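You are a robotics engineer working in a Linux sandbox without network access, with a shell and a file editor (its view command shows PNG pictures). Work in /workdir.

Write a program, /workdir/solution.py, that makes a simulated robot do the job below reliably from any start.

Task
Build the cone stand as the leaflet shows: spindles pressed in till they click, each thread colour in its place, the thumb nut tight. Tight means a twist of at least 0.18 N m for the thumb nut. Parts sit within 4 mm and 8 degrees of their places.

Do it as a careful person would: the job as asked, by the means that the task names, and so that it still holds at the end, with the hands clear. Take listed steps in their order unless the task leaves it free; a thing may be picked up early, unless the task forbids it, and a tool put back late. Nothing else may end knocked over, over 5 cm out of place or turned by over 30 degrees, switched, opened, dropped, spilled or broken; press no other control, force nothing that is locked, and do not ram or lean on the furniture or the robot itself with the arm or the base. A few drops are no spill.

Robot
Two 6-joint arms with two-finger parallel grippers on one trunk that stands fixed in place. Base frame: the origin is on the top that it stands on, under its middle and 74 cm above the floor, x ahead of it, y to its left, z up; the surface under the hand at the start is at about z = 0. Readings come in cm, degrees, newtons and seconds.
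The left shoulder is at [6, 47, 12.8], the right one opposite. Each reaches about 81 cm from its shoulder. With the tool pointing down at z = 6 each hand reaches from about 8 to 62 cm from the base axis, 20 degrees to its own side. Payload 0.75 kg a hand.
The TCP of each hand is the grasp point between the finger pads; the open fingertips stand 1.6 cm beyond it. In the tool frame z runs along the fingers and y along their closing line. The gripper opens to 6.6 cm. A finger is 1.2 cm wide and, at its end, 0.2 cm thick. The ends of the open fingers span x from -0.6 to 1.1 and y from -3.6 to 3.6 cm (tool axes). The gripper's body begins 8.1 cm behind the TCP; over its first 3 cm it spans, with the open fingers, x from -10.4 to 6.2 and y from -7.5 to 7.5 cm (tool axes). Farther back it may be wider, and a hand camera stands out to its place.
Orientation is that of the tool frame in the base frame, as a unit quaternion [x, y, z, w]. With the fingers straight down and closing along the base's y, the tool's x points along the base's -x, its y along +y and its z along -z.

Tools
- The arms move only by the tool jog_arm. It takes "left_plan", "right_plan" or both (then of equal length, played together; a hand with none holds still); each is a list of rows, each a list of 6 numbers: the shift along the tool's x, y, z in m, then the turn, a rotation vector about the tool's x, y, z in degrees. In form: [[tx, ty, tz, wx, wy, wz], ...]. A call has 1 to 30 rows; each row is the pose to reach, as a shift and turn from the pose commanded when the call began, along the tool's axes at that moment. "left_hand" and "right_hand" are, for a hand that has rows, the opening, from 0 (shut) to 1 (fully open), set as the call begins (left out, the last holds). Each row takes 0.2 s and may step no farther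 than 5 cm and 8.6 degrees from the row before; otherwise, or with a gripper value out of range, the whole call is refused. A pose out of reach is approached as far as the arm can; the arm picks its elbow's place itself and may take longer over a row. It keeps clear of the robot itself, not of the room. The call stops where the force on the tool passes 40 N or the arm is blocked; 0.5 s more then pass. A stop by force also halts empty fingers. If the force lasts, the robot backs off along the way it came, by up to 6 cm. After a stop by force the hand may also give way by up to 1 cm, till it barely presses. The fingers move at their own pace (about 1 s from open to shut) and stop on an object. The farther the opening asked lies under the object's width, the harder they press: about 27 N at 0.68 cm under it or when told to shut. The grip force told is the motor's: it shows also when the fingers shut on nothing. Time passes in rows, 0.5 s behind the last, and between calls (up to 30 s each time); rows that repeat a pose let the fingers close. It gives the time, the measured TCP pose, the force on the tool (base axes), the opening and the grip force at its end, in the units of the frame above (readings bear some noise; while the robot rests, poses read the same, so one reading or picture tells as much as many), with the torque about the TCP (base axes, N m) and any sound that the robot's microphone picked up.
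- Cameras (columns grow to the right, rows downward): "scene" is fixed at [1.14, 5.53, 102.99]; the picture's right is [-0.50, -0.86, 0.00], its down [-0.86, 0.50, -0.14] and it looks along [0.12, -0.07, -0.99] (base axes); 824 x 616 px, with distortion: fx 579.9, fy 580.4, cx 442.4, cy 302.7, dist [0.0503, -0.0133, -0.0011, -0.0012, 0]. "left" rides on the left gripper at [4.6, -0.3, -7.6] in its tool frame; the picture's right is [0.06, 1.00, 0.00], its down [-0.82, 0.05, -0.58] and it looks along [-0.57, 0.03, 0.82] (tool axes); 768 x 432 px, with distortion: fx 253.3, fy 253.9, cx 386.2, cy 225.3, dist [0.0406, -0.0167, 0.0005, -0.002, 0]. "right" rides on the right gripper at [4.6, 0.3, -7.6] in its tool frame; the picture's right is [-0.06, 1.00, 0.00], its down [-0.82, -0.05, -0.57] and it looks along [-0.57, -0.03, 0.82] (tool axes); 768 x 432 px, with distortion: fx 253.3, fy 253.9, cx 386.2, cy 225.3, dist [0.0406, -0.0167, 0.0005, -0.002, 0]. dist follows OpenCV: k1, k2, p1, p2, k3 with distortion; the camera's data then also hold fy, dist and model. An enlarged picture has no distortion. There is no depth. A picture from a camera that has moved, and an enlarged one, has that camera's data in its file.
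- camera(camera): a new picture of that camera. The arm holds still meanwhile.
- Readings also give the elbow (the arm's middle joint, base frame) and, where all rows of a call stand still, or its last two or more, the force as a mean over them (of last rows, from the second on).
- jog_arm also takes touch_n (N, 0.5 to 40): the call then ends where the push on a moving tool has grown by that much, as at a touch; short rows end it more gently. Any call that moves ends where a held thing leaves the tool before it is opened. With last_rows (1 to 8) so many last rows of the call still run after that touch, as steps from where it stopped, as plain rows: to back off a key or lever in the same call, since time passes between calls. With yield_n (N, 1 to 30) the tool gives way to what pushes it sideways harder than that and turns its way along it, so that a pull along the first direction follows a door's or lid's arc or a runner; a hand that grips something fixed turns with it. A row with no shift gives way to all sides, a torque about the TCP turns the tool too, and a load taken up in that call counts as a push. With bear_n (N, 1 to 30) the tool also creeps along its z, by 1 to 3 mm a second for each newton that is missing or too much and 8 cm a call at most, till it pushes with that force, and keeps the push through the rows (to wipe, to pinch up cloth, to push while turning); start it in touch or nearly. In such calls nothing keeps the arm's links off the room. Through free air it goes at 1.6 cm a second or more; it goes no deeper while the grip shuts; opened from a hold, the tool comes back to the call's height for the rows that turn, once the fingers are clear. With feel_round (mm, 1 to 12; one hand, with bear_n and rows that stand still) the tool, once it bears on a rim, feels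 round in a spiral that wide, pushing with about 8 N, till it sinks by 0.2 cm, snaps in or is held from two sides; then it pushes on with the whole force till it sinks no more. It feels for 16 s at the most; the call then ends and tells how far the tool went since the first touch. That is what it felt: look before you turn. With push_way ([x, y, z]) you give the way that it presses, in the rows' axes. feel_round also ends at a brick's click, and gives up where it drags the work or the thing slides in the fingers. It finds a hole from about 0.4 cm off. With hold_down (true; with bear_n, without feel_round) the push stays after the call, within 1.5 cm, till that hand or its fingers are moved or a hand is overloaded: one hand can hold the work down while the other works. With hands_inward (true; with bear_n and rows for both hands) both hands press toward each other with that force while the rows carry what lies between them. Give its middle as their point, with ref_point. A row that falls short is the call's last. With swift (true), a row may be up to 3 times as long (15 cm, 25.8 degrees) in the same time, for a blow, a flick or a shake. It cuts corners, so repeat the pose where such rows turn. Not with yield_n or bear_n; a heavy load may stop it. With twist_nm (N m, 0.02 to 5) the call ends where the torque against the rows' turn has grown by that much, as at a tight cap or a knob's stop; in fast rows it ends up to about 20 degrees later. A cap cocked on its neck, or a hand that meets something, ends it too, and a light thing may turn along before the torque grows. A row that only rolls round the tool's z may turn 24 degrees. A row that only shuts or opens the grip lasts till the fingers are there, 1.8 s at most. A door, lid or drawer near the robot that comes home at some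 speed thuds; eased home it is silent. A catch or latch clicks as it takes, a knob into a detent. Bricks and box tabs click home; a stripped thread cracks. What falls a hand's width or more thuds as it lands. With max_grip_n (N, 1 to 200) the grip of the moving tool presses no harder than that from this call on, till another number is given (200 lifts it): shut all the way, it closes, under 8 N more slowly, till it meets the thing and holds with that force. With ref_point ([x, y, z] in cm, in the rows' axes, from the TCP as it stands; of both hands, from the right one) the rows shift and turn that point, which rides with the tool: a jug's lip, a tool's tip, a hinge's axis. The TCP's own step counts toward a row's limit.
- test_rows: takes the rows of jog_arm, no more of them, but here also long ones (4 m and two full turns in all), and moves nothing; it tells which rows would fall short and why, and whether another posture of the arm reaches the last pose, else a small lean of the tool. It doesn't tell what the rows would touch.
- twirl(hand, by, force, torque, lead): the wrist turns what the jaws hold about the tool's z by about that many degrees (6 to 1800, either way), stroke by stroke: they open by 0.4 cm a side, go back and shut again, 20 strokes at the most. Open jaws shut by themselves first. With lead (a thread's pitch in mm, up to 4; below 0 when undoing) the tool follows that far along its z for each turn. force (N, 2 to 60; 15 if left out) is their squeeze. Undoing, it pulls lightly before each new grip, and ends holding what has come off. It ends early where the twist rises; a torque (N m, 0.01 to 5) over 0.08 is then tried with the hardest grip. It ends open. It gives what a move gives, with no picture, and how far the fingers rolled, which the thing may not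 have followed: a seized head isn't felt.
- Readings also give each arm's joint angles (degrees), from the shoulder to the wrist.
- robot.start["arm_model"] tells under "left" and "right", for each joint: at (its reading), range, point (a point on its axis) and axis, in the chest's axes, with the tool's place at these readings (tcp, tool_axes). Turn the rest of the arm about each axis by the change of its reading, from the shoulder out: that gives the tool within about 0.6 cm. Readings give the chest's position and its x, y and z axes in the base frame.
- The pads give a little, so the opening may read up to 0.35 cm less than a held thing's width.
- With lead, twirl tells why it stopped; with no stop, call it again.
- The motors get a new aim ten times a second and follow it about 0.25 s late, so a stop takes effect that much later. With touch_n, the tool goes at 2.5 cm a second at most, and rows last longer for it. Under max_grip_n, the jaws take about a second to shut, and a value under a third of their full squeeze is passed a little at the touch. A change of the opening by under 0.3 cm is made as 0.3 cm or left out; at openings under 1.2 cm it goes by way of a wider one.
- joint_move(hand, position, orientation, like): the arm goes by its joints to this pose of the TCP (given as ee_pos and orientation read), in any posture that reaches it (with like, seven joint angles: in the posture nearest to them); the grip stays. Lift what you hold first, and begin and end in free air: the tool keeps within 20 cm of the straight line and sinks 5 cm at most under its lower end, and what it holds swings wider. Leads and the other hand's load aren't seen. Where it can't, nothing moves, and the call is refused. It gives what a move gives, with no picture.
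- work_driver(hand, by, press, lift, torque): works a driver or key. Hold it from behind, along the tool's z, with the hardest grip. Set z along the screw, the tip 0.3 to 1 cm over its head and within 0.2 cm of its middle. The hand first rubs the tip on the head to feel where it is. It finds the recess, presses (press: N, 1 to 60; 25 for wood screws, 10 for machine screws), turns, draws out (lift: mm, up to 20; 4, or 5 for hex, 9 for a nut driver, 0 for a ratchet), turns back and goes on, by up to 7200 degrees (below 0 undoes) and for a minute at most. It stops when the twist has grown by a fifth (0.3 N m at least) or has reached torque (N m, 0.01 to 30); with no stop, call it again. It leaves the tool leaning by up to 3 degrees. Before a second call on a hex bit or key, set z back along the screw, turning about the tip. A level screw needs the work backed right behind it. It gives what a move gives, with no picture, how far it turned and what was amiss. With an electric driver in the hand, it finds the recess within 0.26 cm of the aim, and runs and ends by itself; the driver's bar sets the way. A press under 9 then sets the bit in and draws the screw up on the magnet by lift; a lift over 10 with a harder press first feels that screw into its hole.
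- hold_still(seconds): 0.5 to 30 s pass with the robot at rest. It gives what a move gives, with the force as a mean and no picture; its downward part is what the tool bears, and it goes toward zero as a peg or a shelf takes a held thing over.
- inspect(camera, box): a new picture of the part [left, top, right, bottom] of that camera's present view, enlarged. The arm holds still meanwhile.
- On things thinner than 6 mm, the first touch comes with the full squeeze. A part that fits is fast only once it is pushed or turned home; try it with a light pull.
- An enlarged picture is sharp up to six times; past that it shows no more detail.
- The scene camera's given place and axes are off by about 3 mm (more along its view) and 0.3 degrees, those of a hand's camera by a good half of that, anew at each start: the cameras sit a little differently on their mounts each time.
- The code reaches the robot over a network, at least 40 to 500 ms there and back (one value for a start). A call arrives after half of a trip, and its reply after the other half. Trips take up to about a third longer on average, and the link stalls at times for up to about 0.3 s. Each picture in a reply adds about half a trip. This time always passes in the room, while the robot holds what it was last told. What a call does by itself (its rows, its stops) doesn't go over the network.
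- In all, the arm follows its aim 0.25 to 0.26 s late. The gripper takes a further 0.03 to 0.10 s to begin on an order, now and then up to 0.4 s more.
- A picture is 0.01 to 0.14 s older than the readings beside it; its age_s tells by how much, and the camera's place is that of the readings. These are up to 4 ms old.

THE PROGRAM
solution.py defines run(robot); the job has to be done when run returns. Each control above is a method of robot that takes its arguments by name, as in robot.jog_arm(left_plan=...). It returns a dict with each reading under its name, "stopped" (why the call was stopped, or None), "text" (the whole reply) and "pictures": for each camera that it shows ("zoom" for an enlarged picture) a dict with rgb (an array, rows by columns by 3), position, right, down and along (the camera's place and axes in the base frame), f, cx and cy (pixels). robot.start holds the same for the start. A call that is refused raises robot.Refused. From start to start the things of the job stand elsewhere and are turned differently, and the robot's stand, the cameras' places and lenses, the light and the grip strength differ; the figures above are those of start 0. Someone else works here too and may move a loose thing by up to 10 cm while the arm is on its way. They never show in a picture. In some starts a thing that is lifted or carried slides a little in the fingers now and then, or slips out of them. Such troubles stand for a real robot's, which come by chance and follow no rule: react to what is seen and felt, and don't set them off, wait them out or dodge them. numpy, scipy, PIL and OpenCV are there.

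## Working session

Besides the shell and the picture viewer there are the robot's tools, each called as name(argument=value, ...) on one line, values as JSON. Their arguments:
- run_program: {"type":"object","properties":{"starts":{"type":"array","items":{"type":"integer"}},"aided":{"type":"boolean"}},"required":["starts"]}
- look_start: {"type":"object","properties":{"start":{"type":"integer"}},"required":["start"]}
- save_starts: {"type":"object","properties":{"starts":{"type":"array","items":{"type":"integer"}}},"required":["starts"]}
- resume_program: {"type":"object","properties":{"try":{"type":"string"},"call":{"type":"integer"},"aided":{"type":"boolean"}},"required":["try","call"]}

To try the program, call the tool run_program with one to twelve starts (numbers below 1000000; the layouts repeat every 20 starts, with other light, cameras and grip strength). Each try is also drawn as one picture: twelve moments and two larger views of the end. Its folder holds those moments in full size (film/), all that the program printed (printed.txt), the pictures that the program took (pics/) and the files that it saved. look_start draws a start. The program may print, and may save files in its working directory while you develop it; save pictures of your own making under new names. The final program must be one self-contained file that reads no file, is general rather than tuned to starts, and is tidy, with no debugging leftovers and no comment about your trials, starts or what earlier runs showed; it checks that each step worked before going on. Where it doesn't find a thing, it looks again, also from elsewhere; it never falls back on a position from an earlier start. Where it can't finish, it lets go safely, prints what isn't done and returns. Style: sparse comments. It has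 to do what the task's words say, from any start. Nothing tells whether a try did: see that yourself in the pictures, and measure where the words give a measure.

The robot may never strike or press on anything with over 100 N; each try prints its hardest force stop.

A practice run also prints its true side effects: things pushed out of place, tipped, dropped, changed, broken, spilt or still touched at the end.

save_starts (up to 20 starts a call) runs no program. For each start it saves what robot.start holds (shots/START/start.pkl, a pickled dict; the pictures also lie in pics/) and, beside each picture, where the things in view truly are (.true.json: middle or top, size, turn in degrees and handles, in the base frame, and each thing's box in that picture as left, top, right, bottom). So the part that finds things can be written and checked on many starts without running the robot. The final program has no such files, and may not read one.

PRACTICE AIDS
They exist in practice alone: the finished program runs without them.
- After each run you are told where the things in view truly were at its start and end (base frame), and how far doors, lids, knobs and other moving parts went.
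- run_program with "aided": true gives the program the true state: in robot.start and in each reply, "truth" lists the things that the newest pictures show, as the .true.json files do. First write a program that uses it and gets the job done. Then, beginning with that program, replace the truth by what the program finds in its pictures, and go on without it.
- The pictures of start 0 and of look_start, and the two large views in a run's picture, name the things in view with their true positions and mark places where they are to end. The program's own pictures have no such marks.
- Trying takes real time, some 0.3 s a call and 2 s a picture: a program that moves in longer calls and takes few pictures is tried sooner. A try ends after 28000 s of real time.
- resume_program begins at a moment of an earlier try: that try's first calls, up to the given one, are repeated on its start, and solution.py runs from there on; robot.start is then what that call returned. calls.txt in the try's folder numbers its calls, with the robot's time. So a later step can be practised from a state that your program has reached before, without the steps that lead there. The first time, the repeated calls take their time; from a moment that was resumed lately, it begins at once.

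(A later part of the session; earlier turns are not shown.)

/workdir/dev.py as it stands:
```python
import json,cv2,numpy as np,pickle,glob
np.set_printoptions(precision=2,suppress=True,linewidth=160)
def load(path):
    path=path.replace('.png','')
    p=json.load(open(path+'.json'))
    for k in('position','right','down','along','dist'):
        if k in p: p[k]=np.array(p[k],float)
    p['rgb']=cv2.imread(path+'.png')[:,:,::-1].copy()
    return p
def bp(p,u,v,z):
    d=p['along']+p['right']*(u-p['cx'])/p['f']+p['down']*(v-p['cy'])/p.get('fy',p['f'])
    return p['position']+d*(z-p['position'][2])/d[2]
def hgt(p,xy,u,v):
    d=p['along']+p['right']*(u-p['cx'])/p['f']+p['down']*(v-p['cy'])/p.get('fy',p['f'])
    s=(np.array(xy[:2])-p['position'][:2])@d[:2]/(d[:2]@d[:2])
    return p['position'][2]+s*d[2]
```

```bash
cd /workdir; cat src/a_geo.py src/b_kinds.py src/d_arm.py
```

```text
"""Builds the cone thread stand. Lengths are in cm, angles in degrees, poses are 4x4 matrices."""
from contextlib import contextmanager, suppress
from functools import lru_cache
from itertools import product

import cv2
import numpy as np
from scipy.optimize import least_squares
from scipy.spatial import ConvexHull
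from scipy.spatial.transform import Rotation

UP = np.array([0.0, 0.0, 1.0])
norm, inv = np.linalg.norm, np.linalg.inv


class Trouble(Exception):
    """A step did not work and may be tried again."""


class Unfit(Trouble):
    """A part has to be put down and taken anew."""


class Lost(Trouble):
    """A thing is not where it was."""

    def __init__(self, thing):
        super().__init__('the %s is not where it was' % thing.name)
        self.thing = thing


# ---------------------------------------------------------------- geometry

def unit(v):
    return np.asarray(v, float) / (norm(v, axis=-1, keepdims=True) + 1e-12)


def turn(vector):
    return Rotation.from_rotvec(vector, degrees=True).as_matrix()


def angles(R):
    return Rotation.from_matrix(R[:3, :3]).as_rotvec(degrees=True)


def pose(place=(0, 0, 0), R=None):
    T = np.eye(4)
    T[:3, 3] = place
    if R is not None:
        T[:3, :3] = R[:3, :3]
    return T


def spin(angle, axis=2):
    c, s = np.cos(np.radians(angle)), np.sin(np.radians(angle))
    i, j = (axis + 1) % 3, (axis + 2) % 3
    T = np.eye(4)
    T[i, i], T[i, j], T[j, i], T[j, j] = c, -s, s, c
    return T


def put(T, points):
    return np.asarray(points, float) @ T[:3, :3].T + T[:3, 3]


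def nudge(d):
    return pose(d[:3], turn(d[3:]))


def raised(T, height):
    return pose(height * UP) @ T


def about(centre, T):
    return pose(centre) @ T @ pose(-np.asarray(centre))


def between(A, B, share):
    return pose(A[:3, 3] + share * (B[:3, 3] - A[:3, 3]), turn(share * angles(B @ inv(A))) @ A[:3, :3])


def angle_of(a, b):
    return np.degrees(np.arccos(np.clip(unit(a) @ unit(b), -1, 1)))


def tipped(a, b):
    """The least turn that takes the direction a to b."""
    return pose(R=turn(unit(np.cross(a, b)) * angle_of(a, b)))


def heading_of(v):
    return np.degrees(np.arctan2(v[1], v[0]))


def lean(heading, tilt):
    """Tool axes that point down and lean toward the heading, with the jaws closing level."""
    return spin(heading) @ spin(180 - tilt, 1)


def box(xs, ys, zs):
    return np.array(list(product(xs, ys, zs)), float)


def lathe(*profile, sides=16):
    a = np.arange(sides) * 2 * np.pi / sides
    return np.vstack([np.c_[r * np.cos(a), r * np.sin(a), np.full(sides, z)] for z, r in profile])


class Solid:
    """A union of convex pieces."""

    def __init__(self, pieces, spacing=0.6):
        hulls = [ConvexHull(piece) for piece in pieces]
        planes = [np.unique(hull.equations.round(4), axis=0) for hull in hulls]
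        self.planes = np.array([np.resize(p, (max(map(len, planes)), 4)) for p in planes])
        self.corners = np.vstack(pieces)
        self.low, self.high = self.corners.min(0), self.corners.max(0)
        self.middle = (self.low + self.high) / 2
        points = [self.corners]
        for a, b, c in np.vstack([hull.points[hull.simplices] for hull in hulls]):
            n = int(max(norm(b - a), norm(c - a), norm(c - b)) / spacing) + 1
            i, j = np.triu_indices(n + 1)
            points.append(a + np.outer(i / n, b - a) + np.outer(1 - j / n, c - a))
        points = np.vstack(points)
        self.cloud = points[np.unique((points / spacing).round(), axis=0, return_index=True)[1]]

    def heights(self, points):
        flat = self.planes.reshape(-1, 4)
        return (points @ flat[:, :3].T + flat[:, 3]).reshape(-1, *self.planes.shape[:2])

    def distance(self, T, points, margins=0.0):
        """The least distance of the points from the solid at T, up to 3 cm."""
        points = (points - T[:3, 3]) @ T[:3, :3]
        points = points[((points > self.low - 4) & (points < self.high + 4)).all(1)]
        return np.min(self.heights(points).max(2) - margins, initial=3.0)

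    def hides(self, points, eye, grown=0.0):
        """Whether the solid lies between each point and the eye."""
        a, b = self.heights(points) - grown, self.heights(eye[None]) - grown
        crossing = a / np.where(a == b, 1e-9, a - b)
        enters = np.where(a > 0, np.where(b > 0, 2, crossing), 0).max(2)
        leaves = np.where((b > 0) & (a <= 0), crossing, 1).min(2)
        return ((enters < leaves) & (b > 0).any(2)).any(1)


# ---------------------------------------------------------------- shapes
# An edge sample is a point, its tangent, its outward direction and a sign: 1 if brighter inside, -1 if darker.

def line(a, b, out, sign=0, step=0.5):
    a, b = np.array(a, float), np.array(b, float)
    n = max(2, int(norm(b - a) / step))
    return np.hstack([a + (b - a) * (np.arange(n)[:, None] + 0.5) / n, np.tile(np.r_[unit(b - a), out, sign], (n, 1))])


def ring(centre, radius, sign=0):
    n = int(14 + 10 * radius)
    out = lathe((0, 1), sides=n)
    return np.c_[centre + radius * out, np.cross(UP, out), out, np.full(n, sign)]


def outline(corners, z, sign=0, step=0.5):
    """The sides of a level polygon, given counter-clockwise."""
    corners = [np.r_[corner, z] for corner in corners]
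    return np.vstack([line(a, b, unit(np.cross(b - a, UP)), sign, step)
                      for a, b in zip(corners, corners[1:] + corners[:1])])


def rectangle(x, y, half_x, half_y):
    return [(x + i * half_x, y + j * half_y) for i, j in ((1, -1), (1, 1), (-1, 1), (-1, -1))]


def posts(corners, low, high, step=0.4):
    return np.vstack([line((*c, low), (*c, high), unit(np.r_[c - np.mean(corners, 0), 0]), 0, step) for c in corners])


class Kind:
    """A part's shape. Its origin is the middle of its foot, and z points up as it is built in."""

    def __init__(self, pieces, edges, tone, flanks=(), spins=(0,), spacing=0.6):
        self.solid = Solid(pieces, spacing)
        self.fixed, self.flanks, self.tone = np.vstack(edges), flanks, tone
        self.spins = [spin(a) for a in spins]
        self.round = len(spins) > 4
        self.flip = about(self.solid.middle, spin(180, 0))

    def edges(self, eye):
        """The edge samples that are seen from the eye, with the outlines of round flanks."""
        found = [self.fixed]
        for z0, r0, z1, r1, sign in self.flanks:
            cosine = (r0 - (r0 - r1) / (z1 - z0) * (eye[2] - z0)) / (norm(eye[:2]) + 1e-9)
            for side in (-1, 1) if abs(cosine) < 1 else ():
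                out = spin(heading_of(eye) + side * np.degrees(np.arccos(cosine)))[:3, 0]
                found.append(line(r0 * out + z0 * UP, r1 * out + z1 * UP, out, sign, 0.35))
        found = np.vstack(found)
        return found[~self.solid.hides(found[:, :3], eye, -0.02)]


MAT = 0.6
PLATE, SOCKET_TOP, SPINDLE_FOOT = 2.0, 5.4, 0.8
HOLES = [(-1.7, 7.8), (-1.7, 0.0), (-1.7, -7.8)]
BLOCK_HOLES = [(0, y, 0.5) for y in (-4.8, 0, 4.8)]
SOCKET = (4.7, 0.0)
SHAFT, TENON, STUD = 20.35, 21.55, 23.1
ANY = range(0, 360, 15)

BASE = Kind([box((-6.5, 6.5), (-12, 12), (0, PLATE)), box((3.33, 6.07), (-1.37, 1.37), (PLATE, SOCKET_TOP))],
            [outline(rectangle(0, 0, 6.5, 12), PLATE, 1, 0.6), outline(rectangle(0, 0, 6.5, 12), 0, 0, 1.2),
             outline(rectangle(*SOCKET, 1.37, 1.37), SOCKET_TOP, 0, 0.35),
             outline(rectangle(*SOCKET, 0.75, 0.75), SOCKET_TOP - 0.2, -1, 0.3),
             posts(rectangle(*SOCKET, 1.37, 1.37), PLATE, SOCKET_TOP)]
            + [ring((*hole, PLATE), 0.55, -1) for hole in HOLES], 'white', spacing=0.9)
SPINDLE = Kind([lathe((0, 0.4), (0.1, 0.5), (8.4, 0.5), (8.5, 0.4))],
               [ring((0, 0, 8.5), 0.4), ring((0, 0, 8.4), 0.5), ring((0, 0, 0.1), 0.5)],
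               'steel', [(0.1, 0.5, 8.4, 0.5, 0)], ANY, 0.4)
PAD = Kind([lathe((0, 2.8), (1, 2.8), sides=24)],
           [ring((0, 0, 1), 2.8), ring((0, 0, 0), 2.8), ring((0, 0, 1), 0.6, -1)], 'white', (), ANY)
HOLDER = Kind([lathe((0, 1.9), (0.3, 1.9), (4.5, 1.2))],
              [ring((0, 0, 0), 1.9, -1), ring((0, 0, 4.5), 1.2), ring((0, 0, 4.5), 0.58)],
              'black', [(0.3, 1.9, 4.5, 1.2, -1)], ANY)
CONES = [Kind([lathe((0, 2.68), (0.7, 2.68), (7.9, 2.1), (8.5, 1.75)), lathe((8.5, 1.25), (9.6, 1.13))],
              [ring((0, 0, 0), 2.68), ring((0, 0, 9.6), 1.13, 1), ring((0, 0, 9.6), 0.9, -1)],
              tone, [(0.7, 2.68, 7.9, 2.1, 0)], ANY) for tone in ('red', 'yellow', 'blue')]
MAST = Kind([box((-0.7, 0.7), (-0.7, 0.7), (0, SHAFT)), box((-0.5, 0.5), (-0.5, 0.5), (SHAFT, TENON)),
             lathe((TENON, 0.28), (STUD, 0.28))],
            [posts(rectangle(0, 0, 0.7, 0.7), 0, SHAFT, 0.7), outline(rectangle(0, 0, 0.7, 0.7), 0, 0, 0.25),
             outline(rectangle(0, 0, 0.7, 0.7), SHAFT, 0, 0.25), posts(rectangle(0, 0, 0.5, 0.5), SHAFT, TENON, 0.3),
             outline(rectangle(0, 0, 0.5, 0.5), TENON, 0, 0.3), ring((0, 0, STUD), 0.22, 1)],
            'steel', [(TENON, 0.28, STUD, 0.28, 0)], (0, 90, 180, 270), 0.5)
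BAR_RIM = [(1.3, -1.3), (1.3, 1.3), (-1.3, 1.3), (-1.3, 0.65), (-5.5, 0.65), (-5.5, 9), (-7.3, 9),
           (-7.3, -9), (-5.5, -9), (-5.5, -0.65), (-1.3, -0.65), (-1.3, -1.3)]
BAR = Kind([put(spin(a), box((0.54, 1.3), (-1.3, 1.3), (0, 1.2))) for a in (0, 90, 180, 270)]
           + [box((-5.5, -1.3), (-0.65, 0.65), (0, 1.2)), box((-7.3, -5.5), (-9, 9), (0, 1.2))],
           [outline(BAR_RIM, 1.2), outline(BAR_RIM, 0, 0, 0.8), outline(rectangle(0, 0, 0.54, 0.54), 1.2, 0, 0.25)], 'teal')
NUT = Kind([lathe((0, 0.85), (0.48, 0.85)), lathe((0.48, 1.23), (0.58, 1.29), (1.4, 1.29), (1.5, 1.2))],
           [ring((0, 0, 0), 0.85, -1), ring((0, 0, 0.48), 1.23), ring((0, 0, 1.5), 1.2), ring((0, 0, 1.5), 0.41)],
           'black', [(0.58, 1.29, 1.4, 1.29, -1)], ANY)
BLOCK = Kind([box((-2.75, 2.75), (-7.3, 7.3), (0, 2.4))],
             [outline(rectangle(0, 0, 2.75, 7.3), 2.4), outline(rectangle(0, 0, 2.75, 7.3), 0)], 'wood', spacing=0.9)
TOPS = {BASE: MAT + PLATE, BLOCK: MAT + 2.4}
BOARD = Kind([box((-16.5, 16.5), (-32, 32), (0, MAT))], [outline(rectangle(0, 0, 16.5, 32), MAT, 0, 1.5)], 'grey', spacing=9)
SLOPE = spin(-60, 1)
LEAFLET = Kind([put(SLOPE, box((0, 30), (-21, 21), (-0.4, 0)))],
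               [line(put(SLOPE, a), put(SLOPE, b), SLOPE[:3, :3] @ out, 1, 1.0) for a, b, out in (
                   ((0, -21, 0), (0, 21, 0), (-1, 0, 0)), ((0, 21, 0), (30, 21, 0), (0, 1, 0)),
                   ((0, -21, 0), (30, -21, 0), (0, -1, 0)), ((30, -21, 0), (30, 21, 0), (1, 0, 0)))], 'white', spacing=1.2)

TRUNK = Solid([lathe((0, 4.6), (8, 4.6)), lathe((8, 3.2), (13, 3.2)), put(pose(9 * UP) @ spin(-19, 1), lathe((0, 2.5), (52, 2.5)))], 1.2)
ARM_FOOT = Solid([lathe((0, 9), (8, 9)), lathe((8, 7.5), (18, 7.5))], 1.5)
UPPER_LIMB = Solid([np.vstack([box((-3, 3), (-3, 3), (0,)), box((-8, -2), (-4, 4), (26, 32))]), box((-7, 3), (-4.5, 4.5), (27, 34))], 30)
LOWER_LIMB = Solid([np.vstack([lathe((0, 5), sides=6), lathe((10, 3), (32, 3.3), sides=6)])], 30)
RESTS = Solid([box((11.7, 15.3), (y - 0.5, y + 0.5), (MAT, 1.3)) for y in (-6.5, 6.5)])
CLUTTER = Solid([box((-12, 20), (-60, -40), (0, 8))], 1.5)  # the table past the mat's right end is not free
FINGER = np.array([(x, y, z) for z, xs, ys in ((1.6, (-0.1, 1.1), (0, 0.25)), (-1, (-1.1, 1.55), (0.15, 1.4)),
                                               (-5.3, (-2.9, 2.9), (0.6, 2.4)), (-7.7, (-2.9, 2.9), (0.6, 2.4)))
                   for x, y in product(xs, ys)])
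HAND_MARGINS = np.array([0, 0, 0.25, 0.4, 0.6, 0.6])
MARGIN = 0.3


@lru_cache(None)
def hand_solid(gap):
    fingers = [(FINGER + (0, gap / 2, 0)) * (1, side, 1) for side in (-1, 1)]
    return Solid(fingers + [box((-3, 3), (-7.5, 7.5), (-11, -7.7)), box((3, 6.3), (-1.6, 1.6), (-12, -7.7)),
                            box((-11.5, -3), (-2.3, 2.3), (-14, -9.4)), box((-3.5, 3.5), (-3.5, 3.5), (-23, -11))], 1.5)


def finger_edges(gap):
    y = gap / 2
    return np.vstack([edge for s in (-1, 1) for edge in (
        line((1.01, s * (y + 0.18), 1.19), (1.51, s * (y + 1.38), -1.41), (1, s, 0), -1, 0.18),
        line((0.81, s * (y - 0.03), 1.69), (-0.09, s * (y - 0.03), 1.69), (0, -s, 0), -1, 0.11),
        line((-0.29, s * (y + 0.03), 1.19), (-2.31, s * (y + 0.58), -4.41), (0, -s, 0), -1, 0.25))])


class Thing:
    def __init__(self, name, kind, T, carrier=None):
        self.name, self.kind, self.T, self.carrier = name, kind, T, carrier
        self.margin = MARGIN  # the room that the hand needs on its way in

    @property
    def middle(self):
        return put(self.T, self.kind.solid.middle)

    @property
    def corners(self):
        return put(self.T, self.kind.solid.corners)

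    def beyond(self, points):
        """How far the points lie outside the rim, along x and along y."""
        return abs(put(inv(self.T), points)[..., :2]) - self.kind.solid.high[:2]


# ---------------------------------------------------------------- arms

UPPER_ARM, ELBOW_BEND, FOREARM, WRIST = 30.6, 11.23, 30.0, 19.97
LOWEST = np.array([-76, -100, 20, -165, 14, -170])  # the waist stops short of the robot's own body
HIGHEST = np.array([76, 66, 172, 165, 121, 170])
FRICTION = np.array([0.27, 0.55, 0.45, 0.06, 0.08, 0.2])
UNFELT = np.array([0.04, 0.05, 0.06, 0.03, 0.03, 0.2])
GIVE = np.array([0, 0.19, 0.28, 0, 0, 0])  # degrees for each N m
WIDEST = 6.6
LEEWAY = 6.3  # how far the upper arm may lean out toward the wall on the right


def wrist_point(u):
    """The wrist's distance from the waist's axis and its height over the shoulder."""
    a, b = np.radians([u[1] + ELBOW_BEND, u[1] + u[2]])
    return UPPER_ARM * np.sin(a) + FOREARM * np.sin(b), UPPER_ARM * np.cos(a) + FOREARM * np.cos(b)


def fold(out, up):
    """Shoulder and elbow angles that put the wrist there."""
    bend = np.arccos(np.clip((out ** 2 + up ** 2 - UPPER_ARM ** 2 - FOREARM ** 2) / (2 * UPPER_ARM * FOREARM), -1, 1))
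    rise = np.arctan2(out, up) - np.arctan2(FOREARM * np.sin(bend), UPPER_ARM + FOREARM * np.cos(bend))
    return np.degrees(rise) - ELBOW_BEND, np.degrees(bend) + ELBOW_BEND


class Arm:
    """Keeps the joint readings u, and a model of where the tool truly is for them."""

    def __init__(self, robot, name):
        self.robot, self.name = robot, name
        self.side = 1 if name == 'left' else -1
        self.shoulder = np.add(robot.start['chest position'], (6, 47 * self.side, 0))
        self.offsets, self.shift, self.fix = np.zeros(6), np.zeros(3), np.eye(4)
        self.slack = np.zeros(6)
        self.held = self.grasp = self.width = self.pushed = None
        self.clicked = False
        self.leeway = LEEWAY if name == 'right' else 40
        self.failures = []  # postures at which something went wrong
        self.read(robot.start)
        self.lens = View(robot.start['pictures'][name])
        self.told_mount = inv(self.forward(self.u)) @ self.lens.T
        self.mount = self.told_mount.copy()
        self.home = np.array([-12 * self.side, -25, 105, 0, 85, 0.0])

    def forward(self, u):
        out, up = wrist_point(u)
        R = spin(u[0]) @ spin(u[1] + u[2], 1) @ spin(u[3]) @ spin(u[4], 1) @ spin(u[5])
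        return pose(self.shoulder + put(spin(u[0]), (out, 0, up)) + WRIST * R[:3, 2], R)

    def inverse(self, T):
        wrist = T[:3, 3] - WRIST * T[:3, 2] - self.shoulder
        waist, (shoulder, elbow) = heading_of(wrist), fold(norm(wrist[:2]), wrist[2])
        M = spin(-shoulder - elbow, 1) @ spin(-waist) @ T
        return np.array([waist, shoulder, elbow, heading_of(M[:2, 2]), angle_of(M[:3, 2], UP),
                         heading_of((-M[2, 0], M[2, 1]))])

    def tool_at(self, u):
        return pose(self.shift) @ self.forward(u + self.offsets) @ self.fix

    def joints_for(self, T):
        return self.inverse(pose(-self.shift) @ T @ inv(self.fix)) - self.offsets

    @property
    def tool(self):
        return self.tool_at(self.u)

    def elbow_room(self, u):
        return self.leeway + UPPER_ARM * np.sin(np.radians(u[:2] + self.offsets[:2])).prod()

    def reaches(self, u):
        return (u > LOWEST).all() and (u < HIGHEST).all() and u[2] + self.offsets[2] > ELBOW_BEND + 5 and self.elbow_room(u) > 0

    def strain(self, T):
        """How awkward the posture for T is; infinite out of reach."""
        u = self.joints_for(T)
        if not self.reaches(u):
            return np.inf
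        spare = np.r_[np.minimum(u - LOWEST, HIGHEST - u), 2 * self.elbow_room(u)]
        cramps = np.r_[(62 - u[2]) / 14, (35 - u[4]) / 20, 1.4 - spare / (3, 4, 8, 8, 5, 8, 3)]
        failed = sum(abs(u - other).max() < 12 for other in self.failures)
        return (np.maximum(cramps, 0) ** 2).sum() + (u[3] / 90) ** 2 + (u[5] / 120) ** 2 + 3 * failed

    def bones(self, u):
        """Points along the middle of the upper arm and the forearm."""
        a = np.radians(u[1] + ELBOW_BEND)
        elbow = UPPER_ARM * np.array([np.sin(a), 0, np.cos(a)])
        out, up = wrist_point(u)
        return self.shoulder + put(spin(u[0]), np.r_[np.linspace(elbow / 2, elbow, 4), np.linspace(elbow, (out, 0, up), 9)])

    def read(self, reply):
        self.reply = reply
        self.u = self.inverse(pose(reply[self.name + '_ee_pos'],
                                   Rotation.from_quat(reply[self.name + '_orientation']).as_matrix()))
        self.gap = reply[self.name + '_finger_gap']
        self.force, self.squeeze = np.array(reply[self.name + '_contact_force']), reply[self.name + '_grasp_force']
        self.clicked |= any(sound in reply.get('text', '') for sound in ('snap', 'click'))
        self.follow()

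    def follow(self):
        if self.held:
            self.held.T = self.tool @ inv(self.grasp)

    def aim(self, u, slack):
        """The command that brings the soft joints to rest at u, given the way each last turned."""
        return self.forward(u + np.array([0, -0.02 * wrist_point(u)[0], -0.58, 0, -0.12, 0]) + FRICTION * slack)

    def rows(self, path):
        """Rows for as much of the path as one call takes, and the way each joint has last turned at its postures."""
        rest, slack = self.u if self.pushed is None else self.pushed, self.slack
        back = inv(self.aim(rest, slack))
        poses, slacks = [np.eye(4)], []
        for u in path:
            turning = abs(u - rest) > UNFELT
            rest, slack = np.where(turning, u, rest), np.where(turning, np.sign(u - rest), slack)
            A, B = poses[-1], back @ self.aim(rest, slack)
            count = int(max(norm((B - A)[:3, 3]) / 4.9, norm(angles(inv(A) @ B)) / 8.5)) + 1
            if len(poses) + count > 31:
                break
            poses += [between(A, B, (k + 1) / count) for k in range(count)]
            slacks.append(slack)
        return [(T[:3, 3] / 100).tolist() + angles(T).tolist() for T in poses[1:]], slacks

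    def play(self, path, gap=None, touching=False, **options):
        """Runs through the joint readings of the path; says why if it was stopped.

        A touching tool may end short of the path's end, and the next move sets out from that end.
        """
        if gap is not None:
            options[self.name + '_hand'] = float(np.clip(gap / WIDEST, 0, 1))
        while len(path):
            rows, slacks = self.rows(path)
            part, path = np.split(np.array(path), [len(slacks)])
            before = self.u, self.slack  #dev
            try:
                self.read(self.robot.jog_arm(**{self.name + '_plan': rows}, **options))
            except self.robot.Refused as error:
                raise Trouble('a move was refused: %s' % error)
            DEV.keep('moves', (self.name, before, part, slacks[-1], self.u, options, {k: v for k, v in self.reply.items() if k != 'pictures'}))  #dev
            DEV.heard(self)  #dev
            stopped = self.reply['stopped']
            self.slack = slacks[norm(part - self.u, axis=1).argmin() if stopped else -1]
            self.pushed = part[-1] if touching and not stopped else None
            if self.held and (self.gap < 0.6 or 'left the tool' in str(stopped)):
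                raise self.dropped()
            if 'upper arm' in str(stopped) and self.elbow_room(self.u) < 4:
                self.leeway -= self.elbow_room(self.u) + 1.5
            if stopped:
                return stopped

    def dropped(self):
        thing, self.held = self.held, None
        thing.T = raised(thing.T, MAT - thing.corners[:, 2].min())
        return Lost(thing)

    def paced(self, at, pace):
        """Rows along the joint path at(0..1), about pace cm apart, that ease in and out."""
        shares = np.linspace(0, 1, 41)
        poses = [self.forward(at(s)) for s in shares]
        steps = [max(norm(A[:3, 3] - B[:3, 3]), 0.5 * norm(angles(inv(A) @ B))) + 1e-6 for A, B in zip(poses, poses[1:])]
        count = int(sum(steps) / pace * 1.2) + 2
        eased = np.cumsum(np.minimum(np.minimum(np.arange(count) + 1, (count - np.arange(count)) ** 1.5 / 2), 2.5))
        eased = np.interp(eased / eased[-1] * sum(steps), np.r_[0, np.cumsum(steps)], shares)
        return [at(s) for s in eased]

    def straight(self, T, pace=1.5):
        start = self.tool
        return self.paced(lambda share: self.joints_for(between(start, T, share)), pace)

    def slide(self, T, pace=1.5, **options):
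        path = self.straight(T, pace)
        if not all((u > LOWEST - 5).all() and (u < HIGHEST + 4).all() for u in path):
            raise Trouble('a straight move is out of reach')
        return self.play(path, **options)

    def rates(self, point):
        """How a point of the tool shifts and how the tool turns for a degree of each joint."""
        T = self.tool
        moved = [self.tool_at(self.u + step) for step in 0.1 * np.eye(6)]
        return np.array([np.r_[put(M, point) - put(T, point), angles(M @ inv(T))] for M in moved]).T / 0.1

    def steered(self, T, point):
        """Readings that put a point of the tool where it is at T, if possible without the sticky waist and elbow."""
        miss = np.r_[put(T, point) - put(self.tool, point), angles(T @ inv(self.tool))]
        rates, weights = self.rates(point) * (0, 1, 0, 1, 1, 1), np.repeat((200, 1), 3)
        step = np.linalg.lstsq(rates * weights[:, None], miss * weights, rcond=None)[0]
        return self.u + step if norm((miss - rates @ step)[3:]) < 2 else self.joints_for(T)

    def trim(self, T, point, within=0.1, tries=2):
        """Brings a point of the tool onto its place at T, in height only roughly."""
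        for _ in range(tries):
            miss = put(T, point) - put(self.tool, point)
            DEV.note('  trim', miss, angles(T @ inv(self.tool)))  #dev
            if norm(miss[:2]) < within and abs(miss[2]) < 0.2:
                break
            self.play([self.steered(raised(T, -miss[2] * (abs(miss[2]) < 0.2)), point)] * 2)

    def creep(self, T, point):
        """A short step toward T that adds to the push of the steps before it."""
        start = self.u if self.pushed is None else self.pushed
        self.play([start + self.steered(T, point) - self.u] * 2, touching=True)

    def relax(self):
        if self.pushed is not None:
            self.play(np.linspace(self.pushed, self.u, 3)[1:])

    def bear(self, T, point, newtons):
        """Presses straight down with a point of the tool, which keeps its place at T but for the height."""
        u = self.joints_for(raised(T, put(self.tool, point)[2] - put(T, point)[2]))
        u = u - GIVE * newtons * np.degrees(self.rates(point)[2]) / 100
        self.play(np.linspace(self.u if self.pushed is None else self.pushed, u, 4)[1:], touching=True)

    def jaws(self, gap, **options):
        touching = self.pushed is not None
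        self.play([self.pushed if touching else self.u] * 3, gap, touching, **options)

    def trust(self, view):
        """Corrects the model by the true pose of the camera in its latest view."""
        self.fix = self.fix @ inv(self.tool) @ view.T @ inv(self.mount)
        self.follow()

    def screens(self):
        upper = pose(self.shoulder) @ spin(self.u[0]) @ spin(self.u[1] + ELBOW_BEND, 1)
        lower = upper @ pose(UPPER_ARM * UP) @ spin(self.u[2] - ELBOW_BEND, 1)
        return [(hand_solid(round(self.gap, 1)), self.tool, 0.25), (UPPER_LIMB, upper, 0), (LOWER_LIMB, lower, 0)]

    def cloud(self):
        sleeve = lathe((-3, 3), (0, 4.5), (3, 3), sides=6)
        return np.vstack([put(self.tool, hand_solid(round(self.gap)).cloud), (self.bones(self.u)[:, None] + sleeve).reshape(-1, 3)])

    @property
    def load(self):
        return self.held and (self.held.kind.solid, self.grasp)

    def look(self, points=None):
        """A picture by the hand's camera, enlarged round the points if there are any."""
        self.lens.T = self.tool @ self.mount
        frame = None if points is None else zoom_box(self.lens, points)
        if frame:
            reply = self.robot.inspect(camera=self.name, box=frame)
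        else:
            reply = self.robot.camera(camera=self.name)
        DEV.truth = reply.get('truth', [])  #dev
        view = View(reply['pictures']['zoom' if frame else self.name])
        self.u = self.inverse(view.T @ inv(self.told_mount))
        self.follow()
        view.T, view.mount, view.hand = self.tool @ self.mount, self.mount, hand_solid(round(self.gap, 1))
        return view


def zoom_box(view, points):
    uv = np.clip(view.project(points), 0, view.size)
    half = np.maximum((uv.max(0) - uv.min(0)) / 2, view.size / 9)
    half = view.size * (half / view.size).max()
    if half[0] < 0.42 * view.size[0]:
        centre = np.clip((uv.max(0) + uv.min(0)) / 2, half, view.size - half)
        return [int(v) for v in np.r_[centre - half, centre + half]]
```

```bash
cd /workdir; cat src/e_room.py src/dev.py; cat t33.py; cat t31.py
```

```text
# ---------------------------------------------------------------- the room and ways through it

SWEEP = np.array([1, 1, 1, 0.5, 0.5, 0.4])


def explore(start, goal, advance):
    """Grows a tree of free moves from each end, toward random postures, till they meet. Gives waypoints or None."""
    random, trees = np.random.default_rng(), ([[start]], [[goal]])
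    low, high = np.maximum(np.minimum(start, goal) - 35, LOWEST), np.minimum(np.maximum(start, goal) + 35, HIGHEST)
    for count in range(500):
        target, tips = random.uniform(low, high), [None, None]
        for side in (count % 2, 1 - count % 2):
            near = min(trees[side], key=lambda branch: norm((branch[-1] - target) * SWEEP))
            target = advance(near[-1], target)
            tips[side] = near + [target]
            trees[side].append(tips[side])
        if np.allclose(tips[0][-1], tips[1][-1]):
            way, short = tips[0] + tips[1][-2::-1], [start]
            while len(way) > 1:
                way = way[next((k for k in range(len(way) - 1, 1, -1) if np.allclose(advance(way[0], way[k]), way[k])), 1):]
                short.append(way[0])
            DEV.note('  explored', count, len(short))  #dev
            return short


class Room:
    """The arms and everything they must keep clear of."""

    def __init__(self, robot):
        self.robot = robot
        self.arms = [Arm(robot, 'left'), Arm(robot, 'right')]
        self.things, self.mat = [], None
        self.misses = []  # kinds and places at which a close look found nothing
        self.scene_shift, self.first_scene, self.changes = np.zeros(3), None, None
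        self.furniture = [(TRUNK, np.eye(4))] + [(ARM_FOOT, pose(arm.shoulder * (1, 1, 0))) for arm in self.arms]

    def other(self, arm):
        return self.arms[arm is self.arms[0]]

    def all(self, kind):
        return [thing for thing in self.things if thing.kind is kind]

    @property
    def base(self):
        return self.all(BASE)[0]

    def riders(self, carrier):
        return [each for thing in self.things if thing.carrier is carrier for each in [thing] + self.riders(thing)]

    def loose(self, kind):
        return [thing for thing in self.all(kind) if thing not in self.riders(self.base)]

    def move(self, thing, T):
        change = T @ inv(thing.T)
        for each in [thing] + self.riders(thing):
            each.T = change @ each.T

    def floors(self, point):
        """The heights of what a part over the point may rest on: the mat, the bare table, the base or the block."""
        off_mat = self.mat.beyond(point).max()
        off_tops = {TOPS[thing.kind]: thing.beyond(point).max() for thing in self.things if thing.kind in TOPS}
        holds = {MAT: off_mat < 1 and min(off_tops.values()) > -1, 0: off_mat > 0.5}
        return [height for height in holds if holds[height]] + [height for height in off_tops if off_tops[height] < 0.5]

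    def scene(self):
        reply = self.robot.camera(camera='scene')
        DEV.truth = reply.get('truth', [])  #dev
        view = View(reply['pictures']['scene'])
        view.T = pose(self.scene_shift) @ view.T
        covered = np.zeros(view.image.shape, np.float32)
        for solid, T, _ in self.arms[0].screens() + self.arms[1].screens():
            cv2.fillConvexPoly(covered, cv2.convexHull(view.project(put(T, solid.corners)).astype(np.int32)), (1, 1, 1))
        shades = np.where(covered, np.nan, np.log(view.image + 10))
        self.first_scene = shades if self.first_scene is None else np.where(np.isnan(self.first_scene), shades, self.first_scene)
        change = shades - self.first_scene
        self.changes = view, np.nan_to_num(np.minimum(abs(change - np.nanmedian(change, (0, 1))).max(2) / 0.15, 1), nan=0.6)
        return view

    def novelty(self, points):
        """How much the scene camera's picture of the points has changed since the start, from 0 to 1."""
        view, changes = self.changes
        uv = view.project(points)
        return np.where(view.shows(uv), view.sample(uv[None], changes)[0], 0.6).mean()

    def screens(self, but=()):
        return ([(thing.kind.solid, thing.T, 0.1) for thing in self.things if thing not in but]
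                + [screen for arm in self.arms if arm not in but for screen in arm.screens()] + [(TRUNK, np.eye(4), 0.3)])

    def solids(self, but=()):
        solids = self.furniture + [(thing.kind.solid, thing.T) for thing in self.things if thing not in but]
        if self.mat:
            invaded = CLUTTER.distance(self.mat.T, np.array([thing.middle for thing in self.things])) < 3
            solids += [(RESTS, self.mat.T)] + [(CLUTTER, self.mat.T)] * (not invaded)
        return solids

    def taken(self, point, but=()):
        return any(solid.distance(T, point[None]) < 0.3 for solid, T in self.solids(but) if solid not in (RESTS, CLUTTER))

    def cloud(self, arm=None, but=()):
        """Surface points of all things, and of the arm that is not this one."""
        points = [put(T, solid.cloud) for solid, T in self.solids(but)]
        return np.vstack(points + [self.other(arm).cloud()] if arm else points)

    def clearance(self, arm, u, gap, cloud, load=None, floor=MAT):
        """The room left round the arm at u, and round its load: a solid with the tool's pose in its frame."""
        T, hand = arm.tool_at(u), hand_solid(round(gap, 1))
        heights = put(T, hand.corners)[:, 2] - floor
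        high = cloud[cloud[:, 2] > 9]
        room = [hand.distance(T, cloud, HAND_MARGINS), heights[2 * len(FINGER):].min() - 1,
                heights.min() + 0.6, arm.elbow_room(u) + 2.2, norm(high[:, None] - arm.bones(u)[-6:], axis=2).min() - 4.5]
        if load:
            solid, at = load[0], T @ inv(load[1])
            room += [solid.distance(at, cloud), put(at, solid.corners)[:, 2].min() - floor]
        return min(room)

    def route(self, arm, goal):
        """Joint waypoints to the goal: up, over and down as low as leaves room, else any way round."""
        cloud, start = self.cloud(arm, [arm.held]), arm.u
        ends = [(arm.forward(u)[:3, 3], self.clearance(arm, u, arm.gap, cloud, arm.load)) for u in (start, goal)]

        def lifted(u, height, farthest):
            out = min(wrist_point(u)[0], farthest, np.sqrt(max(59.5 ** 2 - height ** 2, 0)))
            while arm.elbow_room(np.r_[u[0], fold(out, height)]) < 0.5:
                out += 1
            shift = put(spin(u[0]), (out - wrist_point(u)[0], 0, height - wrist_point(u)[1]))
            return np.clip(arm.inverse(pose(shift) @ arm.forward(u)), LOWEST, HIGHEST)

        def advance(a, b, room):
            """The last posture on the way from a to b that leaves the room, or near the ends nearly as much as they do."""
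            for u in np.linspace(a, b, int(abs((b - a) * SWEEP).max() / 1.6) + 2)[1:]:
                wanted = min(room, *(spare - 0.3 + 0.05 * room * norm(arm.forward(u)[:3, 3] - end) for end, spare in ends))
                if self.clearance(arm, u, arm.gap, cloud, arm.load) < wanted or wrist_point(u)[1] > 52:
                    break
                a = u
            return a

        ways = [[start, goal]]
        for farthest, rise in [(60, rise) for rise in (0, 3, 7, 12, 18)] + [(38, rise) for rise in (3, 10, 20)]:
            height = min(max(wrist_point(u)[1] for u in (start, goal)) + rise, 48)
            ways.append([start] + [lifted(u, height, out) for u, out in (
                (start, 60), (start, farthest), (goal, farthest), (goal, 60))] + [goal])
        for room, way in product((2.4, 1.6), ways):
            if all(np.allclose(advance(a, b, room), b) for a, b in zip(way, way[1:])):
                return way
        DEV.note('explore', np.array([e[1] for e in ends]))  #dev
        return explore(start, goal, lambda a, b: advance(a, b, 1.6))

    def travel(self, arm, goal, gap=None, alone=False):
        """Moves through free air to a tool pose or to joint readings. An idle arm in the way is parked first."""
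        if np.shape(goal) == (4, 4):
            if norm(goal[:3, 3] - arm.tool[:3, 3]) > 8:
                arm.fix = np.eye(4)
            goal = arm.joints_for(goal)
        other = self.other(arm)
        alone = alone or other.held or other.pushed is not None
        if not alone and self.clearance(arm, goal, WIDEST, other.cloud(), arm.load, -9) < 2:
            self.park(other, True)
        way = self.route(arm, goal)
        if way is None and not alone and self.park(other, True):
            way = self.route(arm, goal)
        if way is None:
            raise Trouble('no free way for the %s arm' % arm.name)
        way = np.array(way)
        along = np.r_[0, np.cumsum(norm(np.diff(way, axis=0), axis=1) + 1e-6)]
        path = arm.paced(lambda s: np.array([np.interp(s * along[-1], along, joint) for joint in way.T]), 3.0)
        stopped = arm.play(path, gap)
        if stopped or norm(arm.forward(arm.u)[:3, 3] - arm.forward(goal)[:3, 3]) > 2:
            DEV.note('travel', arm.reply['text'])  #dev
            raise Trouble('the %s arm did not get there: %s' % (arm.name, stopped))

    def park(self, arm, alone=False):
        if abs(arm.u - arm.home).max() > 5:
            self.travel(arm, arm.home, alone=alone)
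            return True


class Dev:
    skip = (); first = 0; calls = 0; truth = []; now = 0
    def stage(self, room, tag):
        dev_save(room, tag); self.troubles = max(self.troubles - 1, 0)
    def trouble(self, room, error):
        self.note('TROUBLE', repr(error)[:150], 'call', self.calls); dev_truth('trouble', [getattr(error, 'thing', Thing('none', 0, 0)).name])
        self.troubles += 1
        assert self.troubles < self.most
    def nut(self, arm, tag):
        o = []
        for t in arm.reply.get('truth') or []:
            if t['name'] == 'thumb nut': o += [t['centre'], t['yaw']]
            if t['name'] in ('cone stand base', 'thread guide bar'): o += [t['name'][-3:], t['yaw'], t['tilt']]
        self.note(tag[:60], *o, 'Fz', arm.force[2], 'Tz', arm.reply[arm.name + '_ft_torque'][2], 'gap', arm.gap, arm.reply[arm.name + '_grasp_force'])
    def nut_test(self, *a): pass
    on = False; troubles = 0; most = 5; n = 0; log = []; tag = ''
    def overlay(self, links, D, matched, owner):
        self.last = (links, D, matched, owner)
    def draw(self, name):
        links, D, matched, owner = self.last; ims = {}
        for k, (view, edges, place) in enumerate(links):
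            im = ims.setdefault(id(view), view.rgb[:, :, ::-1].copy())
            if len(edges):
                for p, ok in zip(view.trace(place(D), edges)[0], matched[owner == k]):
                    cv2.circle(im, (int(p[0] * 16), int(p[1] * 16)), 20, (0, 200, 0) if ok else (0, 0, 255), -1, cv2.LINE_AA, 4)
        for j, im in enumerate(ims.values()):
            cv2.imwrite('%s_%d.jpg' % (name, j), im)
    def shot(self, tag):
        self.n += 1; self.draw('f%03d_%s' % (self.n, tag.replace(' ', '')))
    def note(self, *a):
        with open('notes.txt', 'a') as f:
            f.write(' '.join(np.array2string(np.asarray(x), precision=2, suppress_small=True, max_line_width=300) if isinstance(x, (np.ndarray, float, np.floating)) else str(x) for x in a) + '\n')
    def heard(self, arm):
        extra = [l for l in arm.reply['text'].split('\n') if not l.startswith(('left_', 'right_', 'time', 'chest')) and 'joints allow' not in l]
        if extra: self.note('  !!', arm.name, 'call', self.calls, ' / '.join(extra)[:200])
    def keep(self, name, x):
        import pickle
        with open(name + '.pkl', 'ab') as f: pickle.dump(x, f)
DEV = Dev()
def dev_truth(tag, names=None):
    for t in DEV.truth:
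        if 'foot_top_z' in t and (names is None or t['name'].split()[-1] in [n.split()[-1] for n in names]): DEV.note('   TRUE', tag, t['name'], t['centre'], t['yaw'], t['tilt'], t['foot_top_z'])
def dev_near(part):
    for t in DEV.truth:
        if 'foot_top_z' in t and t['name'].split()[-1] == part.name.split()[-1] and norm(np.array(t['centre'][:2]) - part.middle[:2]) < 5: DEV.note('   TRUE', t['name'], t['centre'], t['yaw'], t['tilt'], t['foot_top_z'])
def dev_say(arm, tag):
    DEV.note(' >', tag, 'tcp', arm.tool[:3, 3], 'tilt', angles(arm.tool @ spin(180, 1)), 'F', arm.force, 'gap', arm.gap)
KINDS = [BASE, SPINDLE, PAD, HOLDER, *CONES, MAST, BAR, NUT, BLOCK, LEAFLET]
def dev_save(room, tag):
    import pickle
    st = dict(things=[(t.name, KINDS.index(t.kind), t.T, room.things.index(t.carrier) if t.carrier else None) for t in room.things], scene=room.scene_shift, first=room.first_scene if tag == 'ready' else None, mat=room.mat.T,
              arms=[{**{k: getattr(a, k) for k in ('offsets', 'shift', 'fix', 'slack', 'grasp', 'width', 'mount', 'told_mount', 'u', 'gap', 'pushed', 'leeway')}, 'held': room.things.index(a.held) if a.held else None,
                     'lens': (a.lens.f, a.lens.centre, a.lens.distortion)} for a in room.arms], calls=DEV.calls)
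    pickle.dump(st, open('state_%s.pkl' % tag, 'wb')); DEV.note('STATE', tag, 'call', DEV.calls, 'time', DEV.now)
def dev_load(robot, st):
    start = dict(robot.start)
    if 'chest position' not in start: start['chest position'] = (0, 0, 12.8)
    pic = dict(rgb=np.zeros((432, 768, 3), np.uint8), right=(1, 0, 0), down=(0, 1, 0), along=(0, 0, 1), position=(0, 0, 0), f=1, cx=1, cy=1)
    start['pictures'] = dict(left=pic, right=pic)
    for h in ('left', 'right'):
        for k, v in (('_ee_pos', (30, 0, 20)), ('_orientation', (0, 1, 0, 0)), ('_finger_gap', 6.6), ('_contact_force', (0, 0, 0)), ('_grasp_force', 0)): start.setdefault(h + k, v)
    robot.start = start
    room = Room(robot); room.scene_shift = st['scene']; room.mat = Thing('mat', BOARD, st['mat'])
    room.things = [Thing(n, KINDS[k], T) for n, k, T, b in st['things']]
    for t, (n, k, T, b) in zip(room.things, st['things']): t.carrier = None if b is None else room.things[b]
    for a, d in zip(room.arms, st['arms']):
        d = dict(d); h = d.pop('held'); a.lens.f, a.lens.centre, a.lens.distortion = d.pop('lens')
        for k, v in d.items(): setattr(a, k, v)
        a.held = None if h is None else room.things[h]
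    DEV.calls = st['calls']
    return room
class Counted:
    def __init__(s, robot): s.r = robot; s.start = robot.start; s.Refused = robot.Refused; DEV.calls = 0
    def __getattr__(s, n):
        def call(**k):
            DEV.calls += 1; r = getattr(s.r, n)(**k); DEV.now = r.get('time', DEV.now); return r
        return call
def dev_guard(f):
    def run(robot):
        try: f(Counted(robot))
        except Exception as e:
            import traceback; DEV.note('CRASH', traceback.format_exc()); print('CRASH', repr(e)[:150])
    return run
from t23 import *
run,a,b=sys.argv[1],int(sys.argv[2]),int(sys.argv[3]); M=moves(run); last=None
for c in sorted(M):
    if a<=c<=b:
        m=M[c]; r=m[-1]; T={t['name']:t for t in r.get('truth') or [] if 'foot_top_z' in t}
        B,S,P=T.get('thread guide bar'),T.get('square mast'),T.get('cone stand base')
        if B and S and P and m[0]==sys.argv[4]:
            hole=np.array(B['centre'])+put(spin(B['yaw']+90),(3.0,0,0))
            foot=np.array(P['centre'])+put(spin(P['yaw']+90),(4.7,0,0)); foot[2]=2.6; top=foot+(np.array(S['centre'])-foot)*2
            print(c,len(m[2]),'hole',hole.round(2),B['yaw'],B['tilt'],'top',top.round(1),S['yaw'],S['tilt'],'d',(hole-top).round(1),'F',np.round(r[m[0]+'_contact_force']))
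from t23 import *
run,name,a,b=sys.argv[1],sys.argv[2],int(sys.argv[3]),int(sys.argv[4]); M=moves(run)
for c in sorted(M):
    if a<=c<=b:
        m=M[c]; r=m[-1]; t=[t for t in r.get('truth') or [] if name in t['name'] and 'foot_top_z' in t]
        print(c,m[0][0],len(m[2]),'tcp',np.round(r[m[0]+'_ee_pos'],1),'F',np.round(r[m[0]+'_contact_force']),'g',r[m[0]+'_finger_gap'],*[(x['centre'],x['yaw'],x['tilt']) for x in t],(r['stopped'] or '')[:60])
```

```bash
cd /workdir; for s in 220; do awk '/STATE step12/{f=1} f' runs/024_start$s/notes.txt | grep -v '^  gauge' | cut -c1-220 | head -150; done
```

```text
STATE step12 call 476 time 768.
plan guide bar right 6.65 4.8 tilt 28. at [0.   0.   1.17] [  74.73   31.14   88.04   31.98   69.19 -116.54]
explore [1.17 0.84]
  explored 13 3
locate guide bar [0.75 0.9 ] 0.9 moved [-0.1  -0.01  0.1 ] z 0.7 tilt 0.02
  trim [-0.12  0.   -0.09] [-0.01  0.48 -0.2 ]
  trim [ 0.08 -0.04 -0.01] [0.13 0.05 0.08]
  at [-0.08  0.04  0.01] F [ 0.1 -0.3  1.6]
grip guide bar 2.51 2.6 [-0.14 -0.03  0.12] 21.2
watch 1.96 [105.  62.]
lined guide bar [0.64 0.68 0.73] [0.17 0.31 0.12] [ 0.14 -2.29  0.17] release 0.
  sunk -0.87 [-0.04 -0.07] Fz 1.1
  sunk -1.68 [ 0.06 -0.1 ] Fz 4.2
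watch 8.95 [75. 62.]
  is in 0.86 -1.55 [ 0.14 -0.1 ] 1.4
  sunk -0.71 [0.02 0.03] Fz -0.6
watch 6.77 [75. 62.]
  is in 0.73 -0.08 [ 0.31 -0.06] 2.18
  sunk -0.49 [ 0.08 -0.09] Fz 6.
  sunk -0.48 [ 0.1  -0.02] Fz 4.1
watch 7.48 [75. 62.]
  is in 0.67 0.28 [ 0.3  -0.13] 1.29
  sunk -0.47 [ 0.06 -0.05] Fz 4.1
  sunk -0.47 [ 0.1  -0.08] Fz 8.8
watch 7.54 [74. 62.]
  is in 0.67 0.27 [ 0.31 -0.15] 1.6
  sunk -0.38 [ 0.09 -0.  ] Fz 3.1
  sunk -0.38 [ 0.07 -0.08] Fz 4.1
watch 8.25 [73. 62.]
  is in 0.9 0.63 [0.08 1.3 ] 0.36
  sunk 0.59 [ 0.05 -0.02] Fz 3.3
  sunk 1.02 [-0.01  0.1 ] Fz 3.7
watch 8.25 [72. 63.]
  is in 0.89 0.84 [-0.01  0.7 ] 1.02
  sunk 0.46 [ 0.18 -0.07] Fz 11.6
  sunk 0.56 [0.32 0.01] Fz 0.7
watch 8.99 [72. 64.]
  is in 0.87 0.52 [-0.14  0.66] 0.7
  sunk 0.51 [ 0.23 -0.11] Fz 2.9
  sunk 0.88 [ 0.2  -0.08] Fz -0.3
watch 7.07 [74. 65.]
  is in 0.89 1.09 [-0.24  0.44] 0.68
  sunk 1.12 [0.06 0.02] Fz -0.5
  sunk -0.08 [ 0.08 -0.05] Fz 6.8
watch 5.13 [74. 65.]
watch 5.2 [74. 66.]
watch 10.86 [60. 71.]
TROUBLE Lost('the base is not where it was') call 631
   TRUE trouble cone stand base [26.9, -3.1, 3.3] -101. 0 [0.6, 6.0]
STATE lost632 call 632 time 944.8
refresh base 0.8 [ 1.26 -1.4   0.01]
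again base 1.5 1 [0.17] 0.17 [25.34 -2.31  3.3 ] [0. 0. 1.] 0.86
again base 14 72 [0.8  0.8  0.8  0.78 0.78 0.78] 0.8 [26.5 -3.3  3.3] [-0.  0.  1.] 0.88
again base 46 2 [0.47 0.46 0.4  0.38 0.36 0.31] 0.47 [32.13 -3.75  3.29] [0. 0. 1.] 0.85
again base 44 72 [0.8  0.8  0.8  0.77 0.77 0.69] 0.8 [26.49 -3.3   3.32] [-0.  0.  1.] 0.88
rating 0.67 [26.49 -3.3   3.32]
again base 1.5 1 [0.15] 0.15 [25.49 -1.92  3.3 ] [0. 0. 1.] 0.85
again base 14 72 [0.73 0.71 0.68 0.66 0.43 0.26] 0.73 [26.44 -3.29  3.24] [-0.  0.  1.] 0.87
again base 46 2 [0.35 0.33 0.3  0.29 0.28 0.13] 0.35 [ 31.19 -18.8    3.28] [0. 0. 1.] 0.73
rating 0.68 [26.49 -3.3   3.32]
again base 14 72 [0.22 0.19 0.05 0.02 0.02 0.01] 0.22 [12.73  1.12  3.28] [-0.  0.  1.] 0.61
again base 46 2 [0.39 0.39 0.34 0.3  0.14 0.13] 0.39 [14.63 -1.23  3.25] [-0.  0.  1.] 0.66
rating 0.68 [26.49 -3.3   3.32]
again base 1.5 1 [0.29] 0.29 [25.34 -2.15  3.42] [0. 0. 1.] 0.88
again base 14 72 [0.35 0.35 0.28 0.26 0.21 0.14] 0.35 [ 16.05 -20.26   3.2 ] [-0.  0.  1.] 0.53
again base 46 2 [0.34 0.32 0.31 0.29 0.27 0.12] 0.34 [ 33.88 -39.24   3.21] [-0. -0.  1.] 0.47
rating 0.68 [26.49 -3.3   3.32]
again base 14 72 [0.36 0.35 0.33 0.32 0.3  0.29] 0.36 [14.55 -7.33  3.16] [-0.  0.  1.] 0.66
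again base 46 2 [0.36 0.35 0.27 0.23 0.22 0.21] 0.36 [14.46 -7.79  3.11] [-0.  0.  1.] 0.64
rating 0.68 [26.49 -3.3   3.32]
REFOUND base [26.5  -3.3   3.31] [-0.  0.  1.]
   TRUE refound cone stand base [26.9, -3.1, 3.3] -101. 0 [0.6, 6.0]
watch 2.03 [105.  62.]
watch 2.02 [105.  62.]
watch 5.89 [75. 62.]
TROUBLE Lost('the base is not where it was') call 653
   TRUE trouble cone stand base [26.9, -3.1, 3.3] -101. 0 [0.6, 6.0]
STATE lost653 call 653 time 1013.1
again base 1.5 1 [0.8 0.8] 0.8 [26.5  -3.3   3.31] [-0.  0.  1.] 0.88
again base 14 72 [0.8  0.8  0.8  0.77 0.77 0.77] 0.8 [26.5 -3.3  3.3] [-0.  0.  1.] 0.88
again base 46 2 [0.47 0.47 0.39 0.37 0.36 0.31] 0.47 [32.12 -3.76  3.3 ] [0. 0. 1.] 0.85
again base 44 72 [0.8  0.8  0.8  0.77 0.77 0.66] 0.8 [26.49 -3.3   3.32] [-0.  0.  1.] 0.88
rating 0.67 [26.5 -3.3  3.3]
again base 1.5 1 [0.67 0.66] 0.67 [26.44 -3.24  3.3 ] [-0.  0.  1.] 0.87
again base 14 72 [0.67 0.66 0.61 0.6  0.47 0.41] 0.67 [26.45 -3.24  3.3 ] [-0.  0.  1.] 0.87
again base 46 2 [0.47 0.4  0.33 0.26 0.26 0.26] 0.47 [ 31.32 -19.69   3.07] [ 0. -0.  1.] 0.72
rating 0.67 [26.5 -3.3  3.3]
again base 14 72 [ 0.21  0.19  0.05  0.02  0.02 -0.  ] 0.21 [13.01  0.92  3.33] [ 0. -0.  1.] 0.62
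again base 46 2 [0.4  0.38 0.33 0.31 0.17 0.11] 0.4 [14.64 -1.3   3.27] [-0. -0.  1.] 0.67
rating 0.67 [26.5 -3.3  3.3]
again base 1.5 1 [0.51] 0.51 [26.81 -2.99  3.34] [0. 0. 1.] 0.87
again base 14 72 [0.29 0.25 0.25 0.23 0.23 0.23] 0.29 [ 26.95 -21.62   3.24] [-0.  0.  1.] 0.8
again base 46 2 [0.35 0.35 0.33 0.31 0.19 0.11] 0.35 [ 33.96 -39.65   3.33] [-0.  0.  1.] 0.45
rating 0.67 [26.5 -3.3  3.3]
again base 1.5 1 [0.62 0.62] 0.62 [26.61 -3.35  3.44] [ 0. -0.  1.] 0.88
again base 14 72 [0.57 0.39 0.35 0.33 0.32 0.26] 0.57 [26.73 -2.7   3.49] [ 0. -0.  1.] 0.88
again base 46 2 [0.37 0.34 0.33 0.23 0.21 0.21] 0.37 [14.78 -9.65  3.18] [-0.  0.  1.] 0.66
rating 0.67 [26.5 -3.3  3.3]
REFOUND base [26.5  -3.3   3.31] [-0.  0.  1.]
   TRUE refound cone stand base [26.9, -3.1, 3.3] -101. 0 [0.6, 6.0]
watch 2.08 [90. 62.]
watch 0.56 [89. 62.]
watch 6.54 [120.  53.]
lined guide bar [0.93 0.86] [0.3  0.2  0.24] [-0.3  -1.06 -1.  ] release 0.
CRASH Traceback (most recent call last):
  File "solution.py", line 2198, in run
    try: f(Counted(robot))
         ~^^^^^^^^^^^^^^^^
  File "solution.py", line 2113, in run
    build(room, to_do)
    ~~~~~^^^^^^^^^^^^^
  File "solution.py", line 2085, in build
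    fit(room, kind, seat, how)
    ~~~^^^^^^^^^^^^^^^^^^^^^^^
  File "solution.py", line 2025, in fit
    persist(room, task)
    ~~~~~~~^^^^^^^^^^^^
  File "solution.py", line 1994, in persist
    return task()
  File "solution.py", line 2014, in task
    how(room, arm, seat)
    ~~~^^^^^^^^^^^^^^^^^
  File "solution.py", line 2048, in seat_bar
    insertion = enter(room, arm, seat, 1.0)
  File "solution.py", line 1733, in enter
    insertion = line_up(room, arm, seat, 2 if attempt or arm.held.kind is NUT else 1)
  File "solution.py", line 1666, in line_up
    if shares[part] < 0.45 or shares[seat.carrier] < 0.35 and sides == 1:
                              ~~~~~~^^^^^^^^^^^^^^
KeyError: <<run_path>.Thing object at 0x7fd937407750>
```

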